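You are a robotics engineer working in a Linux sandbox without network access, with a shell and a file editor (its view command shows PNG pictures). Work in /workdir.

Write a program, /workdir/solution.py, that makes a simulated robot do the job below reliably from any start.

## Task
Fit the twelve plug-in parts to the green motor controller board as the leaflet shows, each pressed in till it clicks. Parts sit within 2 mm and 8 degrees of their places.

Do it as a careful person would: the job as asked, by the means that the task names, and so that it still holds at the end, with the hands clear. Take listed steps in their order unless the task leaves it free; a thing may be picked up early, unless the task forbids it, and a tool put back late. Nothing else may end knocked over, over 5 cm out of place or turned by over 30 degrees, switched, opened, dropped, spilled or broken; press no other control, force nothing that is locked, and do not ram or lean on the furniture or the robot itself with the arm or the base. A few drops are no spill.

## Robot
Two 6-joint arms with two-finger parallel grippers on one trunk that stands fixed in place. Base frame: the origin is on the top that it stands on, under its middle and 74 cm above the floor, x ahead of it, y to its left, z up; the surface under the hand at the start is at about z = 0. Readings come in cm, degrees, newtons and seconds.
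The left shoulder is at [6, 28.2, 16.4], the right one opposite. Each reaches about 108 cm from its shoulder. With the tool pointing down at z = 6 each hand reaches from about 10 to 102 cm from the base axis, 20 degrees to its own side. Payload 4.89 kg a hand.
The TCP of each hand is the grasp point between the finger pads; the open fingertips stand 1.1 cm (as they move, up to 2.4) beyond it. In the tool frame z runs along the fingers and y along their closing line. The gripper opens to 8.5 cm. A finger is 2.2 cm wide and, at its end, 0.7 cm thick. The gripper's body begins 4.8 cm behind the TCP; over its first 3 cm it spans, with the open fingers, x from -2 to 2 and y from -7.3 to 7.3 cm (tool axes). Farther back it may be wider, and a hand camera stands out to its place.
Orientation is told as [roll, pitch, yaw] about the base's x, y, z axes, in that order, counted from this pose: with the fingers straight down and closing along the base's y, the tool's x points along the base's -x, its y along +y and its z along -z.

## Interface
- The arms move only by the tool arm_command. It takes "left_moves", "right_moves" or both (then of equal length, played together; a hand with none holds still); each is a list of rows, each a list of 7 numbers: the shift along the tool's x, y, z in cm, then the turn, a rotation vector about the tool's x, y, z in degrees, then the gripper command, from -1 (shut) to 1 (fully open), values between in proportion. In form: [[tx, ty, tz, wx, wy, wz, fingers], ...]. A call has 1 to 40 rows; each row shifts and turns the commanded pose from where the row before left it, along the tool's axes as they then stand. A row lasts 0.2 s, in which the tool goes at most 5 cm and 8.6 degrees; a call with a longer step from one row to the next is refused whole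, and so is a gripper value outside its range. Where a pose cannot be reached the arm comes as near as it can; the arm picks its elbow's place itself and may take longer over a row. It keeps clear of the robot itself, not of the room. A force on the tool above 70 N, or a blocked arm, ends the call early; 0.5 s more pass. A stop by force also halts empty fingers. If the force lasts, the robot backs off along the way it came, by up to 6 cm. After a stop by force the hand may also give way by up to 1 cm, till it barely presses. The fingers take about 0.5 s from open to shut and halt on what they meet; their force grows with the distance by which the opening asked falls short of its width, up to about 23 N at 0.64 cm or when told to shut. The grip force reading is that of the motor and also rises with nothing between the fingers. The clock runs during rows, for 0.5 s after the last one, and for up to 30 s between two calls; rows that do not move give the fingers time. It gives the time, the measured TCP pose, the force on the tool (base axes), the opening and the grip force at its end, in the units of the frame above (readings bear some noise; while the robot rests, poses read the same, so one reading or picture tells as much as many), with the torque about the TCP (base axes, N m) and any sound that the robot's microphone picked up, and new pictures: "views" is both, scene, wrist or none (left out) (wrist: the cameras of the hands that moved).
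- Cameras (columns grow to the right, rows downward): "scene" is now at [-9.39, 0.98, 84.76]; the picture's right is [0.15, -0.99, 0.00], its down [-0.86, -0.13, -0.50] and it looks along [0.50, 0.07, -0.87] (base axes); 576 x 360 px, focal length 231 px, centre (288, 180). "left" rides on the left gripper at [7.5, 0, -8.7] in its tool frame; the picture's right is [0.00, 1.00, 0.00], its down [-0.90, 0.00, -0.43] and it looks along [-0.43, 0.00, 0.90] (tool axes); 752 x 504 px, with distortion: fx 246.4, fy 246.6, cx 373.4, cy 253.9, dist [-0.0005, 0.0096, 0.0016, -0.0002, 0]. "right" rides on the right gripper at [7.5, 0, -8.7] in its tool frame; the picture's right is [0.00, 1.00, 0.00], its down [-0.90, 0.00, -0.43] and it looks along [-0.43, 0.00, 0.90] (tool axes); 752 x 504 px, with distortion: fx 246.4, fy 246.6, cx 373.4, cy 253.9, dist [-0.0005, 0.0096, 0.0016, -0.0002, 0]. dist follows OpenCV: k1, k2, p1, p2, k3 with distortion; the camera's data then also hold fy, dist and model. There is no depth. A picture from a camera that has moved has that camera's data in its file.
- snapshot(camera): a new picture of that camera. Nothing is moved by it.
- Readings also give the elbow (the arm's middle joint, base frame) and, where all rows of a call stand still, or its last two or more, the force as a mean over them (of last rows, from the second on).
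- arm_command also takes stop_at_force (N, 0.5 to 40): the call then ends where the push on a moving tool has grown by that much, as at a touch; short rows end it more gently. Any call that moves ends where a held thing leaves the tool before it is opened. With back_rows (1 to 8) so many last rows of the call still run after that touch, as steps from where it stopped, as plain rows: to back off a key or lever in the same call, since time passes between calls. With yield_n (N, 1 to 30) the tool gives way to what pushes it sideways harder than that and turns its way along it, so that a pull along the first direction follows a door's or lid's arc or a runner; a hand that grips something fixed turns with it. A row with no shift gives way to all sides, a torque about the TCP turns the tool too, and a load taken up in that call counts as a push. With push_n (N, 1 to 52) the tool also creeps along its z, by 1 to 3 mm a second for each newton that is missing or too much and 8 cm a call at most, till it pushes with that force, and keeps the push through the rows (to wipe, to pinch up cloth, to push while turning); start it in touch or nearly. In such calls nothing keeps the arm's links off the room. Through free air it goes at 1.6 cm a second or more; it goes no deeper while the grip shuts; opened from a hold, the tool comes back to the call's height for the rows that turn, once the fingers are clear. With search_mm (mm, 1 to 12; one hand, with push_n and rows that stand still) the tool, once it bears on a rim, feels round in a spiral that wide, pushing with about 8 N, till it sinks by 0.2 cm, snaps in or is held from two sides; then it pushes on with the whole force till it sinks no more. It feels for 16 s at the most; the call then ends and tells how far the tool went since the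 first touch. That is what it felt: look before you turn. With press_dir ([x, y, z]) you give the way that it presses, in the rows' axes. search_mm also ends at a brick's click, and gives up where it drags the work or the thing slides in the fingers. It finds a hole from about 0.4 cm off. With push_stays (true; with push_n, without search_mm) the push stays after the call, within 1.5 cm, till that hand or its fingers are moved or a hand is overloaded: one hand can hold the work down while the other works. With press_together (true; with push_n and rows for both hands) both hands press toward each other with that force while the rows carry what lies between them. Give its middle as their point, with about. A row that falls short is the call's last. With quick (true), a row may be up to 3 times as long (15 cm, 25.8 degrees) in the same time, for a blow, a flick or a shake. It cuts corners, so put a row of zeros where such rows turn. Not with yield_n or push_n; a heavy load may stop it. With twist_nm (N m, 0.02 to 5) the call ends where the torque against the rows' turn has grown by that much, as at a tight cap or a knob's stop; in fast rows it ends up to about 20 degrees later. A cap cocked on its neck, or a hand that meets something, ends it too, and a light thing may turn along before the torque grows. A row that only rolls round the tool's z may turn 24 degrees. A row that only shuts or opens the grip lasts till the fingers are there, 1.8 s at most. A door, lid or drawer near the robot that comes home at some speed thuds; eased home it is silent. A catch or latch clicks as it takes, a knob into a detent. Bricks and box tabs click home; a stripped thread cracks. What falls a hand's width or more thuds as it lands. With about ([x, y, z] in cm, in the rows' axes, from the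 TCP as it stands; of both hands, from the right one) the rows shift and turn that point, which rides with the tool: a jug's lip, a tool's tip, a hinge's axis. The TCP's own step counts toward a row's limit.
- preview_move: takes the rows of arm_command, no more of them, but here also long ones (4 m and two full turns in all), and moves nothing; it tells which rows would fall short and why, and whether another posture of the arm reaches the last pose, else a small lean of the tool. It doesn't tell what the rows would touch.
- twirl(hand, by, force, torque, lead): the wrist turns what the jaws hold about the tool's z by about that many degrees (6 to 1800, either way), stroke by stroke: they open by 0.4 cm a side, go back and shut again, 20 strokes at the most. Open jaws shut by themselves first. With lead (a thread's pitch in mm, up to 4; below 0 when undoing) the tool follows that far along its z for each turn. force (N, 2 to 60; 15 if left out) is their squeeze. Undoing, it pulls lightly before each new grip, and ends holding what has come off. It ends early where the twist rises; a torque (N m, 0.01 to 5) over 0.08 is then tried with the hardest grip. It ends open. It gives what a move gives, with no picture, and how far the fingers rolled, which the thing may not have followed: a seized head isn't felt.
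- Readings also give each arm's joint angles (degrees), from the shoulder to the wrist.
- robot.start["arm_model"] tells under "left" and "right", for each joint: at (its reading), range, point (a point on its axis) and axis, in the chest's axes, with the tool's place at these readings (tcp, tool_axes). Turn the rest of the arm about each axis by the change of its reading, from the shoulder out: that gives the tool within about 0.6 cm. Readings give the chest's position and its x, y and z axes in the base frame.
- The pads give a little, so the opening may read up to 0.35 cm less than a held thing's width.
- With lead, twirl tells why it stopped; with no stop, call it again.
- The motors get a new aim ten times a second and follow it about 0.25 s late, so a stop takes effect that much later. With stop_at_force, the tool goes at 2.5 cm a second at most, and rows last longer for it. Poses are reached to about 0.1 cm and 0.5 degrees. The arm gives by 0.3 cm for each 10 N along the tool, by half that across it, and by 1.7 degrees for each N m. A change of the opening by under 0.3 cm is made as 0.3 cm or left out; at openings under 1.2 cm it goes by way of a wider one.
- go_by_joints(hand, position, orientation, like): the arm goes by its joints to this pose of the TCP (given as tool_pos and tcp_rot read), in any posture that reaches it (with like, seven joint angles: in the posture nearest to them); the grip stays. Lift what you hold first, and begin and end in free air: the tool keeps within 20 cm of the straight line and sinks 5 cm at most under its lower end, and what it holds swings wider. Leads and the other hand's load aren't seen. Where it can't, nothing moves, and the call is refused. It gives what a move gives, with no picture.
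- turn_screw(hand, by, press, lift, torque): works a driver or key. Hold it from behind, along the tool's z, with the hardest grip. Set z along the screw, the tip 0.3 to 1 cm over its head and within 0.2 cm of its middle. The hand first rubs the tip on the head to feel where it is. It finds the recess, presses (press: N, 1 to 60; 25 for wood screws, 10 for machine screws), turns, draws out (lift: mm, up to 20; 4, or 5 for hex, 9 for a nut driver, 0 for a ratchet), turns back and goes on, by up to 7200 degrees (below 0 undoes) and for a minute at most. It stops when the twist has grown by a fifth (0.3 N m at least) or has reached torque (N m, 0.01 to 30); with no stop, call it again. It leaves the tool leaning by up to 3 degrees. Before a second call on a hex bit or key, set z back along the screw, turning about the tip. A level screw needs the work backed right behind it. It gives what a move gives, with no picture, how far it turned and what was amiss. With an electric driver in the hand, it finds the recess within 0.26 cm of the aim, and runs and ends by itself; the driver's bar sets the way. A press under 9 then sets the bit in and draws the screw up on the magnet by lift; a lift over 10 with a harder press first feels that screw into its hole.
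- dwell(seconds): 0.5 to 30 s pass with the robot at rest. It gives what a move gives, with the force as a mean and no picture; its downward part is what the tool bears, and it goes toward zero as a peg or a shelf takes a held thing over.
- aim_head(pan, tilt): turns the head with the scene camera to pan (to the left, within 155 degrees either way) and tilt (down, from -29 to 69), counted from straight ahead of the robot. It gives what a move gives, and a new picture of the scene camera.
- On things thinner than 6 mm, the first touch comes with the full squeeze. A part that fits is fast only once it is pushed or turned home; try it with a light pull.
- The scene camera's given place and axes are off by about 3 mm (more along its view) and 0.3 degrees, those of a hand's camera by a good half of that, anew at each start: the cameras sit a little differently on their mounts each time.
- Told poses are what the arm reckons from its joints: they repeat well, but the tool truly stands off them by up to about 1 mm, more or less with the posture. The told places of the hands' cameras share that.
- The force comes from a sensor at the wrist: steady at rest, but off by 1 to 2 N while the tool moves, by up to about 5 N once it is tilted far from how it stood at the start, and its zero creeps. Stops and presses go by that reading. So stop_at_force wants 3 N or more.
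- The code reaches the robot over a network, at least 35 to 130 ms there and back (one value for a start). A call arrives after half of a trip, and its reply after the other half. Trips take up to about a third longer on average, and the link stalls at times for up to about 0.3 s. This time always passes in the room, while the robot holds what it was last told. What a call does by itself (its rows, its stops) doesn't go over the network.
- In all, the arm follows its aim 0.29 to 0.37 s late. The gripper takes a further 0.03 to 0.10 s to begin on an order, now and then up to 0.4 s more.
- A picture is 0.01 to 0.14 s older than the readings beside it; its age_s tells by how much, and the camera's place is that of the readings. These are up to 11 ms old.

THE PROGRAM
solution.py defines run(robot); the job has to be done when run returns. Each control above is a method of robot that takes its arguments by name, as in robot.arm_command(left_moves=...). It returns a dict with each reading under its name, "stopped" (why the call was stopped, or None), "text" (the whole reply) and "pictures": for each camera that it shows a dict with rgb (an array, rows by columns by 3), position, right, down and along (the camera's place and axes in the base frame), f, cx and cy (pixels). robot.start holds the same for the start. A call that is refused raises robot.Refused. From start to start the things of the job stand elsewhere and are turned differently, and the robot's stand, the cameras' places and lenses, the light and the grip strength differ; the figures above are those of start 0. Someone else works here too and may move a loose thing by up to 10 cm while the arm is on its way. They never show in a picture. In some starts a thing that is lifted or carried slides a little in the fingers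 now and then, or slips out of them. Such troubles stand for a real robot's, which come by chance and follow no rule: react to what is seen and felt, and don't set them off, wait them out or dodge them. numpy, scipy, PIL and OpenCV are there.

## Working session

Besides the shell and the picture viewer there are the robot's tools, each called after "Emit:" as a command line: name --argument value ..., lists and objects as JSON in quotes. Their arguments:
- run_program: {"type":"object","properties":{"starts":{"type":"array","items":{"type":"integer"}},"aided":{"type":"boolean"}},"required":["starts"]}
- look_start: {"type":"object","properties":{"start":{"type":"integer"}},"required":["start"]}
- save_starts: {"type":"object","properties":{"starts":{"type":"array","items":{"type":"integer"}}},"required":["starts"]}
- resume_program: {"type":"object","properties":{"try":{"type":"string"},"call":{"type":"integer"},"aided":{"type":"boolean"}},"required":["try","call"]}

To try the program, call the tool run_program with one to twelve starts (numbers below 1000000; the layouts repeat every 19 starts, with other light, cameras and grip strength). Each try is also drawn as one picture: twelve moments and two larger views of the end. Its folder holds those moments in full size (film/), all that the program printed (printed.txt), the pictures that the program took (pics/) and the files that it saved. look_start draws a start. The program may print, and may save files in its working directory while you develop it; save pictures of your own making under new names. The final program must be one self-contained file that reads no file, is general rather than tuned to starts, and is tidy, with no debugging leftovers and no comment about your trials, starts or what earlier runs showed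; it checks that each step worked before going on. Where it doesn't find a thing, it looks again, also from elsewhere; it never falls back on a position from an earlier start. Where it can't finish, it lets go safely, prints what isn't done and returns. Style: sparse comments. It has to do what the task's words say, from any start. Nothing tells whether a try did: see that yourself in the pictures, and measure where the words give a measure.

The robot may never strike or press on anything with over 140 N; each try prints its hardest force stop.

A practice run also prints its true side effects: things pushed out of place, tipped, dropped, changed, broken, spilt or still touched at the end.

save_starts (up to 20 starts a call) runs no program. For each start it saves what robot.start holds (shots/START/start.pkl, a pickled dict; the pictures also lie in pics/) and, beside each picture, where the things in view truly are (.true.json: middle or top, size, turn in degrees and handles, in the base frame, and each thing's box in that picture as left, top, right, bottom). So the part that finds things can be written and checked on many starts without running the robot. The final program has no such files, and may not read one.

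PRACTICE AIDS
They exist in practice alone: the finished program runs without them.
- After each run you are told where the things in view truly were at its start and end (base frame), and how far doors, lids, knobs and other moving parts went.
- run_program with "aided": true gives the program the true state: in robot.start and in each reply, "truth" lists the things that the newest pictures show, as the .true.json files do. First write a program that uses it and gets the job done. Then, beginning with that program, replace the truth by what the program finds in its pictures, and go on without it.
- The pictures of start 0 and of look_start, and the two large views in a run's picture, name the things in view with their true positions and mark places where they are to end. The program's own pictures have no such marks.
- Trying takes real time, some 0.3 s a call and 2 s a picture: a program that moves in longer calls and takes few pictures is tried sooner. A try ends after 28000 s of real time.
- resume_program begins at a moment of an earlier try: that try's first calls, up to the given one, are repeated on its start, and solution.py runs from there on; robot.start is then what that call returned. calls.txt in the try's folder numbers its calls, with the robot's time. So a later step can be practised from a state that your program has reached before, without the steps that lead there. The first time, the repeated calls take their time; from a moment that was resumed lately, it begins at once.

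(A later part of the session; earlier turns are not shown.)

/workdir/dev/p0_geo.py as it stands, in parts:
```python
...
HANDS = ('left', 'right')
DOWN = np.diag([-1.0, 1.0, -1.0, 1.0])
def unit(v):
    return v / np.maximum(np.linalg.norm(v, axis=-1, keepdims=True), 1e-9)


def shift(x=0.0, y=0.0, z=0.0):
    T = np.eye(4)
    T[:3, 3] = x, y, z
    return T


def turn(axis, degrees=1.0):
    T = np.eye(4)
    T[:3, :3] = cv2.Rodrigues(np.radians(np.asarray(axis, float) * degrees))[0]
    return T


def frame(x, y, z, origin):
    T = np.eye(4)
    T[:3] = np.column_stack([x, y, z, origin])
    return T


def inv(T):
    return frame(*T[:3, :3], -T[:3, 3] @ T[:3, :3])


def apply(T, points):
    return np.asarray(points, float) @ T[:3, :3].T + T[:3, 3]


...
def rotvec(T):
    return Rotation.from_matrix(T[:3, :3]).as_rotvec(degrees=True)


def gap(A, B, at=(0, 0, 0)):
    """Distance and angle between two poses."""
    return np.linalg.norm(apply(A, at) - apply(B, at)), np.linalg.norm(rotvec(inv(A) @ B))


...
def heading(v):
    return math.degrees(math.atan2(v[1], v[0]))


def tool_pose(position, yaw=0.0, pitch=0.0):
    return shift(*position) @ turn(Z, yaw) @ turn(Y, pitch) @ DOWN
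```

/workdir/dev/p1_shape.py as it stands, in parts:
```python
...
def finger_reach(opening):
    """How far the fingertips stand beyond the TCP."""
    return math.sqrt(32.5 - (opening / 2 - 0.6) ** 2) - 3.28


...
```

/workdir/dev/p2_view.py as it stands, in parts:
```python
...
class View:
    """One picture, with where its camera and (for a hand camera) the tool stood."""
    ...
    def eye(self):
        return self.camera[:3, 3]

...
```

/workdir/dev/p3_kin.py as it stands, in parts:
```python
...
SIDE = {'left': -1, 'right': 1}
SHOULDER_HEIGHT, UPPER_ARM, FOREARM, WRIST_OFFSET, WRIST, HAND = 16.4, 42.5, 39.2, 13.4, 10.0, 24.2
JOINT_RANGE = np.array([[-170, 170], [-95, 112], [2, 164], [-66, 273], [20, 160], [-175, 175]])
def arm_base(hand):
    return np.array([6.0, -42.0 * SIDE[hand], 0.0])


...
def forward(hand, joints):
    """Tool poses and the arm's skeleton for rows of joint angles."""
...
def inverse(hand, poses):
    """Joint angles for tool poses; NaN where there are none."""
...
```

View /workdir/pics/a.png

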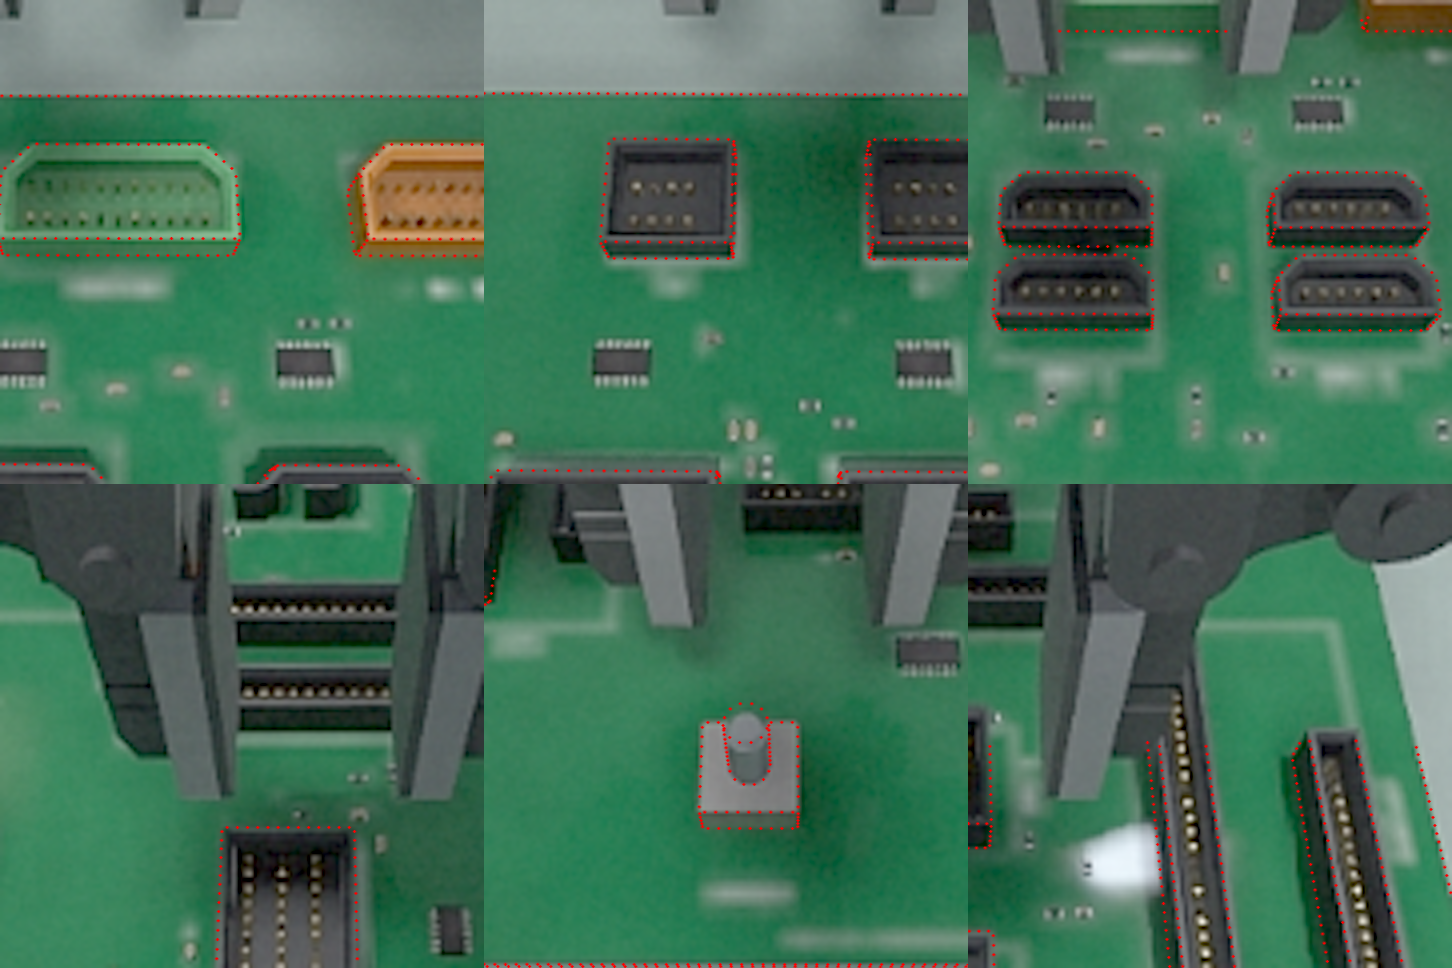

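```bash
cd /workdir/dev; cat >> p3_kin.py <<'EOF'

def links(hand, joints):
    """The arm as capsules (start, end, radius), padded as the robot pads itself; the first four are its root."""
    T, (shoulder, elbow, wrist, inward, link) = forward(hand, joints)

    def tool(*p):
        return T[:, :3, :3] @ np.array(p, float) + T[:, :3, 3]

    neck = wrist + WRIST_OFFSET * inward
    capsules = [(shoulder - 16 * Z, shoulder - 15 * Z, 7.2), (shoulder - 14 * Z, shoulder, 6.2),
                (shoulder, shoulder + 14.4 * inward, 6.2), (shoulder + 13.8 * inward, elbow + 13.8 * inward, 3.8),
                (elbow + inward, elbow + 15.8 * inward, 6.5), (elbow + 0.7 * inward, wrist + 0.7 * inward, 4.8),
                (wrist + 4.7 * inward, wrist + 10.6 * inward, 8.7), (neck - 2.9 * link, neck + WRIST * link, 5.8),
                (tool(0, 0, -27.3), tool(0, 0, -8), 6.0), (tool(8, 0, -9.9), tool(0, 0, -12), 3.7),
                (tool(-3.5, 0, -8), tool(-3.5, 0, -10), 4.2), (tool(0, -4.8, -4), tool(0, 4.8, -4), 4.6),
                (tool(0, 0, -4), tool(0, 0, 1.5), 3.8)]
    return (np.stack([c[0] for c in capsules], 1), np.stack([c[1] for c in capsules], 1),
            np.array([c[2] for c in capsules]))


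HEAD_POST = (np.array([[[0, 0, 0], [1.7, 0, 5.0]]]), np.array([[[0, 0, 1], [-18, 0, 84.0]]]), np.array([3.6, -0.5]))


def capsule_gap(first, second):
    p, d = first[0][:, :, None], (first[1] - first[0])[:, :, None]
    q, e = second[0][:, None], (second[1] - second[0])[:, None]
    dd, ee, de, dr, er = ((a * b).sum(-1) for a, b in ((d, d), (e, e), (d, e), (d, p - q), (e, p - q)))
    s = np.clip((de * er - dr * ee) / (dd * ee - de * de + 1e-6), 0, 1)
    t = np.clip((de * s + er) / ee, 0, 1)
    s = np.clip((de * t - dr) / dd, 0, 1)
    apart = np.linalg.norm(p - q + s[..., None] * d - t[..., None] * e, axis=-1)
    return (apart - first[2][:, None] - second[2]).min((1, 2))


def body_room(hand, joints, other_joints):
    """How clear the arm stays of the robot itself; negative also where a joint would pass its end."""
    joints = np.atleast_2d(joints)
    a, b, r = links(hand, joints)
    room = np.minimum(capsule_gap((a[:, 6:], b[:, 6:], r[6:]), (a[:, :4], b[:, :4], r[:4])),
                      capsule_gap((a, b, r), HEAD_POST))
    if other_joints is not None:
        room = np.minimum(room, capsule_gap((a, b, r), links(other(hand), other_joints)))
    slack = np.minimum(joints - JOINT_RANGE[:, 0], JOINT_RANGE[:, 1] - joints).min(1)
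    return np.nan_to_num(np.minimum(room, slack - 1.5), nan=-99)


def other(hand):
    return HANDS[hand == 'left']


def hand_balls(opening):
    """The hand as balls (x, y, z, radius) in the tool frame."""
    tip, half, knuckle = finger_reach(opening), opening / 2, 4.0 + 0.27 * opening
    balls = [(x, half + y, tip - z, 0) for x in (-1.1, 0, 1.1) for y in (0, 0.75) for z in (0, 0.8, 1.8, 3)]
    for x in (-0.8, 0.8):
        balls += [(x, half + 1.6, tip - 4.7, 1.3), (x, (half + 1.9 + knuckle) / 2, tip / 2 - 5.4, 1.4),
                  (x, knuckle, -6.5, 1.5)]
    balls += [(0, 2, -6.8, 2.4), (-3.2, 0.6, -9.2, 2.1)]
    balls += [(x, -y, z, r) for x, y, z, r in balls]
    balls += [(8, 0, -9.8, 2.1), (5.3, 0, -11, 1.5), (0, 0, -11, 4.3), (0, 0, -15, 4.6), (0, 0, -20, 5),
              (0, 0, -25, 5.5)]
    return np.array(balls)


def ball_room(hand, poses, joints, balls, boxes):
    """How clear the hand and arm stay of the boxes, and of the table."""
    _, (_, elbow, wrist, inward, _) = forward(hand, joints)
    arm = [wrist + k * inward for k in (0, 7, 13)] + [wrist + k * (elbow - wrist) for k in (0.25, 0.5)]
    centres = np.concatenate([balls[:, :3] @ poses[:, :3, :3].transpose(0, 2, 1) + poses[:, None, :3, 3],
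                              np.stack(arm, 1)], 1)
    radii = np.r_[balls[:, 3], [6.5] * len(arm)]
    room = np.full(len(poses), 99.0)
    for pose, half in boxes:
        outside = np.abs((centres - pose[:3, 3]) @ pose[:3, :3]) - half
        distance = np.linalg.norm(np.maximum(outside, 0), axis=2) + np.minimum(outside.max(2), 0)
        room = np.minimum(room, (distance - radii).min(1))
    return np.nan_to_num(room, nan=-99), np.nan_to_num((centres[..., 2] - radii).min(1), nan=-99)


def line(A, B, step=1.5, angle=8.0):
    """Poses from A (left out) to B along a straight line."""
    distance, degrees = gap(A, B)
    count = max(1, math.ceil(distance / step), math.ceil(degrees / angle))
    spin = rotvec(inv(A) @ B)
    return [shift(*(B - A)[:3, 3] * i / count) @ A @ turn(spin, i / count) for i in range(1, count + 1)]


def swing(hand, A, B):
    """Poses from A (left out) to B with the joints turning evenly and the height changing evenly."""
    qa, qb = inverse(hand, [A, B])
    if np.isnan(qa + qb).any():
        return line(A, B)
    count = max(1, math.ceil(np.abs(qb - qa).max() / 7), math.ceil(gap(A, B)[0] / 3))
    share = np.arange(1, count + 1) / count
    poses = forward(hand, qa + share[:, None] * (qb - qa))[0]
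    poses[:, 2, 3] = A[2, 3] + share * (B[2, 3] - A[2, 3])
    return list(poses)

EOF
cat > p4_rig.py <<'EOF'
# ---------------------------------------------------------------- the robot

OPEN = 8.5


class Trouble(Exception):
    """A step did not work; the part is to be looked for afresh."""


class Rig:
    """Moves the arms by absolute poses and keeps the newest readings."""

    def __init__(self, robot):
        self.robot = robot
        self.state = robot.start
        self.aim = {hand: self.tool(hand) for hand in HANDS}
        self.asked = {hand: OPEN for hand in HANDS}
        self.mount = {hand: np.eye(4) for hand in HANDS}
        self.heard = ''

    def tool(self, hand):
        T = shift(*self.state[hand + '_tool_pos'])
        T[:3, :3] = Rotation.from_euler('xyz', self.state[hand + '_tcp_rot'], degrees=True).as_matrix()
        return T @ DOWN

    def joints(self, hand):
        return np.delete(self.state[hand + '_joint angles'], 2)

    def opening(self, hand):
        return self.state[hand + '_width']

    def force(self, hand):
        return np.array(self.state[hand + '_wrist_force'])

    def note(self, reply):
        self.state = reply
        self.heard += str(reply.get('heard', ''))

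    def row(self, hand, A, B):
        step = inv(A) @ B
        return [*step[:3, 3].tolist(), *rotvec(step).tolist(), 2 * self.asked[hand] / OPEN - 1]

    def allows(self, hand, poses):
        """Whether the robot itself finds all these poses in reach, one after the other."""
        keep = np.unique(np.linspace(0, len(poses) - 1, min(len(poses), 40)).round().astype(int))
        poses = [self.aim[hand]] + [poses[i] for i in keep]
        try:
            reply = self.robot.preview_move(**{hand + '_moves': [self.row(hand, *p) for p in zip(poses, poses[1:])]})
        except self.robot.Refused:
            return False
        return 'fall short' not in reply['text']

    def follow(self, hand, poses, **options):
        """Leads the tool through the poses. Returns why it stopped early, or None."""
        steps = [self.aim[hand]]
        for pose in poses:
            steps += line(steps[-1], pose, 4.8, 8.4)
        for i in range(0, len(steps) - 1, 40):
            chunk = steps[i:i + 41]
            rows = [self.row(hand, *pair) for pair in zip(chunk, chunk[1:])]
            self.note(self.robot.arm_command(**{hand + '_moves': rows}, **options))
            self.aim[hand] = chunk[-1]
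            why = self.state['stopped'] or ('out of reach' if 'out of reach' in self.state['text'] else None)
            if why or 'push_n' in options:
                self.aim[hand] = self.tool(hand)
                return why
        return None

    def move(self, hand, poses, **options):
        why = self.follow(hand, poses, **options)
        if why:
            raise Trouble(f'the {hand} arm stopped: {why[:110]}')

    def rest(self, hand):
        """Lets the arm come to rest in free air, and draws the reckoned aim toward where it stands."""
        self.note(self.robot.dwell(seconds=0.5))
        aim, now = self.aim[hand], self.tool(hand)
        share = 1.0 if gap(aim, now)[0] > 0.25 else 0.6
        self.aim[hand] = shift(*(now - aim)[:3, 3] * share) @ aim @ turn(rotvec(inv(aim) @ now), share)

    def home_in(self, hand, pose, within=0.07):
        for _ in range(4):
            self.move(hand, [pose])
            self.rest(hand)
            distance, angle = gap(self.tool(hand), pose, (0, 0, 2.5))
            if distance < within and angle < 0.55:
                break

    def fingers(self, hand, opening):
        self.asked[hand] = float(np.clip(opening, 0, OPEN))
        self.follow(hand, [self.aim[hand]] * 3)

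    def look(self, hand):
        self.rest(hand)
        picture = self.robot.snapshot(camera=hand)['pictures'][hand]
        return View(picture, self.tool(hand), self.opening(hand), self.mount[hand])

EOF
cat > p6_move.py <<'EOF'
# ---------------------------------------------------------------- getting about

PARKINGS = (-60, -110, -150, -15, 30)


def parked(angle):
    return np.array([angle, -25.0, 98.0, 73.0, 90.0, 0.0])


def raised(pose, height):
    return shift(z=max(0.0, height - pose[2, 3])) @ pose


class Pilot:
    """Plans and makes moves that keep clear of the robot and of what is known of the table."""

    def __init__(self, rig, scene):
        self.rig, self.scene = rig, scene

    def parking_for(self, hand, poses):
        """The parking angle of the other arm that gives these poses room, the present one if it will do."""
        joints = inverse(hand, poses)
        now = self.rig.joints(other(hand))[0]
        angles = sorted(PARKINGS, key=lambda a: (abs(a - now) > 3, PARKINGS.index(a)))
        rooms = [min(body_room(hand, joints, parked(a)).min(), 4.0) for a in angles]
        return angles[int(np.argmax(rooms))], max(rooms)

    def route(self, hand, goal, load=None, margin=0.9):
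        """A way to the goal: up, across and down. load holds the points of what is carried (tool frame)."""
        rig = self.rig
        start, boxes = rig.aim[hand], self.scene.boxes()
        balls = hand_balls(rig.opening(hand))
        if load is not None:
            balls = np.vstack([balls, np.column_stack([load, np.zeros(len(load))])])

        def rooms(poses):
            joints = inverse(hand, poses)
            if np.abs(np.diff(joints, axis=0)).max(initial=0) > 40:
                return -99, -99
            return (body_room(hand, joints, rig.joints(other(hand))).min(),
                    np.min(ball_room(hand, np.array(poses), joints, balls, boxes)))

        ends = np.minimum(rooms([start]), rooms([goal]))
        needed = np.minimum(ends - 0.15, (0.3, margin))
        hubs = [None] + [arm_base(hand) + reach * np.array([math.cos(a), SIDE[hand] * math.sin(a), 0])
                         for reach, a in ((40, 0.9), (33, 0.5), (52, 1.1), (33, 0.0))]
        low = min(start[2, 3], goal[2, 3])
        for lift, hub in itertools.product((0, 2, 4, 7, 12, 20, 30), hubs):
            if hub is not None and lift not in (4, 12, 30):
                continue
            stops = [raised(start, low + lift), raised(goal, low + lift)]
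            if hub is not None:
                stops.insert(1, tool_pose(hub + (low + lift) * Z, heading(hub - arm_base(hand))))
            across = [pose for a, b in zip(stops, stops[1:]) for pose in swing(hand, a, b)]
            path = line(start, stops[0]) + across + line(stops[-1], goal)
            if (rooms([start] + path) >= needed).all() and (lift == 0 or rooms(across)[1] >= margin):
                if rig.allows(hand, path):
                    return path
        return None

    def go(self, hand, goal, load=None):
        path = self.route(hand, goal, load)
        if path is None:
            return False
        self.rig.move(hand, path)
        return True

    def park(self, hand, angle=PARKINGS[0]):
        if np.abs(self.rig.joints(hand) - parked(angle)).max() < 3:
            return True
        return self.go(hand, forward(hand, parked(angle))[0][0])

    def make_way(self, hand, poses):
        """Parks the other arm where it leaves room for these poses."""
        angle = self.parking_for(hand, poses)[0]
        return self.park(other(hand), angle) or (self.park(hand) and self.park(other(hand), angle))

    def look_at(self, point, taken=(), opening=OPEN):
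        """Brings a hand camera close over the point, from another side than the views already taken."""
        options = []
        for hand, yaw, (pitch, height, past) in itertools.product(
                HANDS, range(-180, 180, 20), ((-6, 5.2, 1.5), (0, 7.5, 1.5), (-25, 8, 0), (0, 12, 0), (-30, 16, -4))):
            pose = shift(point[0], point[1], point[2] - 1 + height) @ turn(Z, yaw) @ tool_pose((past, 0, 0), 0, pitch)
            joints = inverse(hand, pose)[0]
            cost = 0.5 * height + np.abs(joints - self.rig.joints(hand)).max() / 60 + abs(joints[5]) / 200
            cost += np.linalg.norm(point - arm_base(hand)) / 40 + 2.5 * (self.rig.aim[hand][2, 3] > 35)
            side = unit((apply(pose, (7.5, 0, -8.7)) - point)[:2])
            cost += sum(8 * max(0.0, side @ unit((view.eye - point)[:2]) + 0.1) for view in taken)
            if np.isfinite(cost):
                options.append((cost, hand, pose))
        tries = 0
        for _, hand, pose in sorted(options, key=lambda o: o[0]):
            room = ball_room(hand, pose[None], inverse(hand, pose), hand_balls(opening), self.scene.boxes())
            if np.min(room) < 1.0 or self.parking_for(hand, [pose])[1] < 1.2:
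                continue
            if self.make_way(hand, [pose]):
                if self.rig.asked[hand] != opening:
                    self.rig.fingers(hand, opening)
                if self.go(hand, pose):
                    return hand, self.rig.look(hand)
            tries += 1
            if tries > 8:
                break
        raise Trouble('found no place to look from')

EOF
cat > e8.py <<'EOF'
import pickle
class FakeScene:
    def __init__(s, L):
        s.b = []
        T = shift(L['centre'][0], L['centre'][1], 0) @ turn(Z, L['yaw'] + 90)
        s.b.append((T @ shift(-9.7, 0, 0) @ turn(Y, 36) @ shift(5, 0, 16.4), np.array([5, 21, 16.4])))
        s.b.append((T @ shift(20, 0, 50), np.array([10, 200, 100])))
        s.b.append((shift(L['centre'][0] - 26.5, L['centre'][1], 2), np.array([9, 19, 2.4])))
    def boxes(s): return s.b
def run(robot):
    rig = Rig(robot); log = []
    snap = robot.snapshot
    class R:
        def __getattr__(s, k): return getattr(robot, k)
        def snapshot(s, camera):
            r = snap(camera=camera); s.last = r; return r
    rig.robot = R()
    def keep(tag, hand): log.append((tag, hand, rig.robot.last['pictures'][hand], rig.tool(hand), rig.opening(hand), rig.robot.last['truth']))
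    L = [t for t in robot.start['truth'] if t['name'] == 'leaflet'][0]
    scene = FakeScene(L); pilot = Pilot(rig, scene)
    print('park', pilot.park('left'), pilot.park('right'))
    bx, by = L['centre'][0] - 26.5, L['centre'][1]
    for hand in HANDS:
        s = -SIDE[hand]
        for x, y, z, yaw, pitch in ((bx + 4, by + s * 36, 22, 0, 0), (bx + 4, by + s * 10, 22, 0, 0), (bx - 8, by + s * 10, 22, s * 140, 0), (30, s * 28, 22, -s * 130, 0)):
            T = tool_pose((x, y, z), yaw, pitch)
            ok = pilot.go(hand, T); print(hand, x, y, ok)
            if ok: rig.look(hand); keep('survey', hand)
        for x, y, yaw in ((bx + 3, by, 0), (bx, by, 90), (bx, by, -90)):
            if pilot.go(hand, tool_pose((x, y, 9), yaw)): rig.look(hand); keep('board', hand)
        pilot.park(hand)
    names = ('terminal', 'fuse', 'relay', 'driver', 'processor', 'display', 'knob')
    T = {(t['name'], tuple(t['centre'])): t for l in log for t in l[5] if any(n in t['name'] for n in names)}
    T.update({(t['name'], tuple(t['centre'])): t for t in robot.start['truth'] if any(n in t['name'] for n in names)})
    print(len(T))
    for t in T.values():
        scene.b.append((shift(*t['centre']), np.array([2, 2, 1.1])))
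    for t in sorted(T.values(), key=lambda t: t['centre'][1]):
        taken = []
        for i in range(NV):
            try:
                hand, v = pilot.look_at(np.array(t['centre']), taken); taken.append(v); keep(t, hand)
                print(t['name'], t['centre'], hand, rig.state[hand + '_tool_pos'], rig.state[hand + '_tcp_rot'], rig.joints(other(hand))[0], rig.state['time_s'])
            except Trouble as e: print(t['name'], t['centre'], e)
    pickle.dump(log, open('log.pkl', 'wb'))
NV = 3
EOF
cat p0_geo.py p1_shape.py p2_view.py p3_kin.py p4_rig.py p6_move.py e8.py > ../solution.py
```

```text
(no output)
```

Emit:
run_program --starts '[1,8]' --aided true

```text
start 1: the program ran to its end; ended at 361 s after 246 calls; force stops 0; side effects: none; picture: runs/009_start1/film.png
truly, at the start (base frame, cm): green terminal block middle [15.4, -33.9, 0.7], turned 105.0 degrees; orange terminal block middle [19.8, 17.2, 0.7], turned 1.0 degrees; grey terminal block middle [24.1, 31.4, 0.7], turned -47.0 degrees; pink fuse middle [34.9, -4.4, 0.7], turned -165.0 degrees; yellow fuse middle [36.2, -44.0, 0.7], turned -56.0 degrees; white relay middle [38.4, 22.8, 1.1], turned 173.0 degrees; white relay middle [4.9, -14.1, 1.1], turned 14.0 degrees; purple motor driver middle [34.6, -32.9, 1.1], turned 150.0 degrees; purple motor driver middle [30.1, 8.4, 1.1], turned -29.0 degrees; blue processor module middle [24.6, -35.8, 0.8], turned -50.0 degrees; red display module middle [8.5, 7.3, 0.9], turned 161.0 degrees; black knob middle [-0.8, -27.2, 0.9], turned -113.0 degrees; leaflet middle [49.8, -16.2, 13.3], turned -91.0 degrees; orange grip cover middle [32.8, -77.0, 1.0], turned -93.0 degrees
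truly, at the end (base frame, cm): green terminal block middle [15.4, -33.9, 0.7], turned 105.0 degrees; orange terminal block middle [19.8, 17.2, 0.7], turned 1.0 degrees; grey terminal block middle [24.1, 31.4, 0.7], turned -47.0 degrees; pink fuse middle [34.9, -4.4, 0.7], turned -165.0 degrees; yellow fuse middle [39.2, -51.9, 0.7], turned -56.0 degrees; white relay middle [38.4, 22.8, 1.1], turned 173.0 degrees; white relay middle [4.9, -14.1, 1.1], turned 14.0 degrees; purple motor driver middle [34.6, -32.9, 1.1], turned 150.0 degrees; purple motor driver middle [30.1, 8.4, 1.1], turned -29.0 degrees; blue processor module middle [24.6, -35.8, 0.8], turned -50.0 degrees; red display module middle [8.5, 7.3, 0.9], turned 161.0 degrees; black knob middle [-0.8, -27.2, 0.9], turned -113.0 degrees; teal lithium cell middle [13.8, -75.8, 1.3], turned -90.0 degrees; teal lithium cell middle [13.8, -80.2, 1.3], turned -90.0 degrees; cream cell rest middle [13.8, -78.0, 0.5], turned -90.0 degrees
-160.2] -60.0 181.2
purple motor driver [34.6, -32.9, 1.1] right [35.71, -33.88, 5.4] [0.1, -5.8, -40.0] -60.0 187.6
purple motor driver [34.6, -32.9, 1.1] right [35.39, -31.55, 7.54] [-0.2, -0.1, 59.7] -60.0 192.9
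purple motor driver [34.6, -32.9, 1.1] right [33.2, -32.44, 7.58] [-0.1, 0.0, 160.2] -60.0 198.2
black knob [-0.8, -27.2, 0.9] right [-0.81, -27.33, 7.95] [0.1, -24.9, 0.1] -60.0 218.1
black knob [-0.8, -27.2, 0.9] right [-0.75, -27.23, 7.86] [-0.2, -25.0, -99.7] -60.0 224.4
black knob [-0.8, -27.2, 0.9] left [-2.04, -26.75, 4.88] [0.0, -5.8, 160.0] -110.4 245.3
white relay [4.9, -14.1, 1.1] left [3.33, -14.1, 5.24] [0.0, -6.1, -179.9] -110.4 248.6
white relay [4.9, -14.1, 1.1] left [5.13, -15.58, 7.6] [-0.1, 0.0, -80.1] -110.4 253.9
white relay [4.9, -14.1, 1.1] left [5.64, -12.84, 5.34] [0.1, -5.9, 60.1] -110.4 260.4
pink fuse [34.9, -4.4, 0.7] left [36.28, -3.81, 4.95] [0.1, -6.2, 20.0] -110.4 265.4
pink fuse [34.9, -4.4, 0.7] left [35.19, -5.86, 7.18] [-0.1, 0.2, -79.9] -110.4 270.9
pink fuse [34.9, -4.4, 0.7] left [33.41, -4.41, 7.13] [0.0, 0.2, -179.7] -110.4 276.2
red display module [8.5, 7.3, 0.9] left [7.06, 7.38, 5.16] [0.1, -6.0, 179.7] -110.4 280.8
red display module [8.5, 7.3, 0.9] left [8.77, 5.82, 5.1] [-0.2, -6.1, -79.9] -110.4 286.1
red display module [8.5, 7.3, 0.9] left [9.91, 7.84, 5.11] [-0.1, -5.8, 19.9] -110.4 291.9
purple motor driver [30.1, 8.4, 1.1] left [31.49, 8.94, 5.29] [0.1, -6.1, 19.8] -110.4 296.2
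purple motor driver [30.1, 8.4, 1.1] left [30.4, 6.96, 5.32] [0.0, -6.0, -79.7] -110.4 301.9
purple motor driver [30.1, 8.4, 1.1] left [28.71, 8.87, 5.36] [0.0, -6.0, 159.8] -110.4 308.2
orange terminal block [19.8, 17.2, 0.7] left [18.3, 17.17, 4.81] [0.0, -6.1, -179.9] -110.4 311.6
orange terminal block [19.8, 17.2, 0.7] left [20.02, 15.74, 4.9] [0.1, -6.0, -80.1] -110.4 316.9
orange terminal block [19.8, 17.2, 0.7] left [21.19, 17.73, 4.89] [-0.1, -6.0, 19.9] -110.4 322.2
white relay [38.4, 22.8, 1.1] left [39.75, 23.32, 5.36] [-0.1, -6.0, 19.9] -110.4 325.9
white relay [38.4, 22.8, 1.1] left [38.64, 21.33, 5.28] [0.0, -5.9, -79.6] -110.4 331.3
white relay [38.4, 22.8, 1.1] left [36.98, 22.78, 5.28] [-0.2, -5.8, -180.0] -110.4 336.6
grey terminal block [24.1, 31.4, 0.7] left [23.36, 30.07, 7.24] [-0.1, -0.1, -120.0] -110.4 341.7
grey terminal block [24.1, 31.4, 0.7] left [24.78, 32.75, 7.23] [-0.1, -0.1, 59.9] -110.4 352.8
grey terminal block [24.1, 31.4, 0.7] left [25.25, 30.43, 7.24] [0.0, 0.0, -39.8] -110.4 361.4

start 8: the program ran to its end; ended at 342 s after 232 calls; force stops 0; side effects: none; picture: runs/009_start8/film.png
truly, at the start (base frame, cm): green terminal block middle [22.5, -38.5, 0.7], turned 162.0 degrees; orange terminal block middle [9.4, 16.0, 0.7], turned -77.0 degrees; grey terminal block middle [40.8, -6.0, 0.7], turned 105.0 degrees; pink fuse middle [12.2, 5.5, 0.7], turned -2.0 degrees; yellow fuse middle [15.7, -20.3, 0.7], turned -106.0 degrees; white relay middle [3.3, 27.5, 1.1], turned -139.0 degrees; white relay middle [11.3, -4.2, 1.1], turned 43.0 degrees; purple motor driver middle [30.1, -25.7, 1.1], turned 87.0 degrees; purple motor driver middle [29.1, 27.3, 1.1], turned 76.0 degrees; blue processor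 module middle [28.6, -40.3, 0.8], turned -38.0 degrees; red display module middle [42.4, 25.7, 0.9], turned 22.0 degrees; black knob middle [16.5, 17.9, 0.9], turned -102.0 degrees; leaflet middle [55.0, -2.6, 13.3], turned -90.0 degrees; orange grip cover middle [37.8, -67.0, 1.0], turned -93.0 degrees; teal lithium cell middle [18.8, -65.8, 1.3], turned -90.0 degrees; cream cell rest middle [18.8, -68.0, 0.5], turned -90.0 degrees
truly, at the end (base frame, cm): green terminal block middle [22.5, -38.5, 0.7], turned 162.0 degrees; orange terminal block middle [9.4, 16.0, 0.7], turned -77.0 degrees; grey terminal block middle [38.0, -7.5, 0.7], turned 81.0 degrees; pink fuse middle [12.2, 5.5, 0.7], turned -2.0 degrees; yellow fuse middle [15.7, -20.3, 0.7], turned -106.0 degrees; white relay middle [3.3, 27.5, 1.1], turned -139.0 degrees; white relay middle [11.3, -4.2, 1.1], turned 43.0 degrees; purple motor driver middle [30.1, -25.7, 1.1], turned 87.0 degrees; purple motor driver middle [29.1, 27.3, 1.1], turned 76.0 degrees; blue processor module middle [28.6, -40.3, 0.8], turned -38.0 degrees; red display module middle [42.7, 17.7, 0.9], turned 6.0 degrees; black knob middle [16.5, 17.9, 0.9], turned -102.0 degrees; teal lithium cell middle [18.8, -70.2, 1.3], turned -90.0 degrees; teal lithium cell middle [18.8, -65.8, 1.3], turned -90.0 degrees; cream cell rest middle [18.8, -68.0, 0.5], turned -90.0 degrees
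26.19, 7.62] [-0.1, -0.1, -160.0] -14.9 171.5
yellow fuse [15.7, -20.3, 0.7] left [14.33, -20.77, 4.99] [0.0, -5.8, -159.9] -110.2 193.2
yellow fuse [15.7, -20.3, 0.7] left [16.46, -21.57, 7.18] [-0.1, 0.1, -60.3] -110.2 198.9
yellow fuse [15.7, -20.3, 0.7] left [16.89, -19.39, 7.15] [-0.2, 0.0, 39.8] -110.2 204.4
grey terminal block [40.8, -6.0, 0.7] left [42.13, -5.38, 4.97] [0.0, -5.9, 20.0] -110.2 209.0
grey terminal block [40.8, -6.0, 0.7] left [41.08, -7.44, 7.17] [0.1, -0.1, -79.5] -110.2 214.7
grey terminal block [40.8, -6.0, 0.7] left [39.27, -5.93, 7.12] [-0.2, 0.0, 180.0] -110.2 220.2
white relay [11.3, -4.2, 1.1] left [9.82, -4.17, 5.35] [0.1, -5.8, -179.9] -110.2 224.8
white relay [11.3, -4.2, 1.1] left [11.56, -5.65, 5.34] [0.0, -5.7, -80.3] -110.2 230.2
white relay [11.3, -4.2, 1.1] left [12.75, -3.66, 5.27] [0.0, -6.0, 19.8] -110.2 235.7
pink fuse [12.2, 5.5, 0.7] left [13.58, 6.01, 4.88] [0.0, -6.0, 20.2] -110.2 238.9
pink fuse [12.2, 5.5, 0.7] left [12.45, 4.03, 4.9] [-0.1, -6.1, -79.9] -110.2 244.4
pink fuse [12.2, 5.5, 0.7] left [10.67, 5.5, 4.86] [0.0, -6.0, -180.0] -110.2 249.8
orange terminal block [9.4, 16.0, 0.7] left [8.0, 15.53, 4.99] [-0.1, -6.0, -160.0] -110.1 253.0
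orange terminal block [9.4, 16.0, 0.7] left [10.16, 14.76, 4.9] [0.2, -6.0, -60.1] -110.2 258.4
orange terminal block [9.4, 16.0, 0.7] left [10.52, 16.91, 4.86] [0.3, -5.9, 39.9] -110.2 263.9
black knob [16.5, 17.9, 0.9] left [16.81, 19.36, 5.09] [-0.1, -5.8, 80.0] -110.2 268.3
black knob [16.5, 17.9, 0.9] left [17.89, 17.39, 5.13] [-0.2, -6.2, -20.0] -110.2 274.1
black knob [16.5, 17.9, 0.9] left [15.13, 17.37, 5.11] [-0.2, -6.1, -159.9] -110.2 281.2
red display module [42.4, 25.7, 0.9] left [42.14, 24.2, 5.14] [-0.1, -5.8, -99.9] -110.2 286.1
red display module [42.4, 25.7, 0.9] left [43.86, 25.67, 5.1] [-0.1, -6.2, -0.1] -110.2 291.5
red display module [42.4, 25.7, 0.9] left [42.15, 27.13, 5.1] [0.1, -6.2, 99.8] -110.2 296.9
purple motor driver [29.1, 27.3, 1.1] left [29.39, 28.81, 5.21] [-0.1, -5.7, 79.9] -110.2 300.7
purple motor driver [29.1, 27.3, 1.1] left [30.55, 26.8, 5.34] [-0.2, -6.0, -19.7] -110.2 306.1
purple motor driver [29.1, 27.3, 1.1] left [28.34, 25.93, 5.26] [0.0, -5.9, -120.0] -110.2 311.6
white relay [3.3, 27.5, 1.1] left [3.29, 27.55, 8.08] [0.1, -24.9, 60.1] -110.2 321.6
white relay [3.3, 27.5, 1.1] left [3.31, 27.54, 8.04] [0.1, -24.9, 80.0] -110.2 325.2
white relay [3.3, 27.5, 1.1] left [-0.65, 27.5, 16.06] [0.3, -30.1, -0.3] -110.2 341.4
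```

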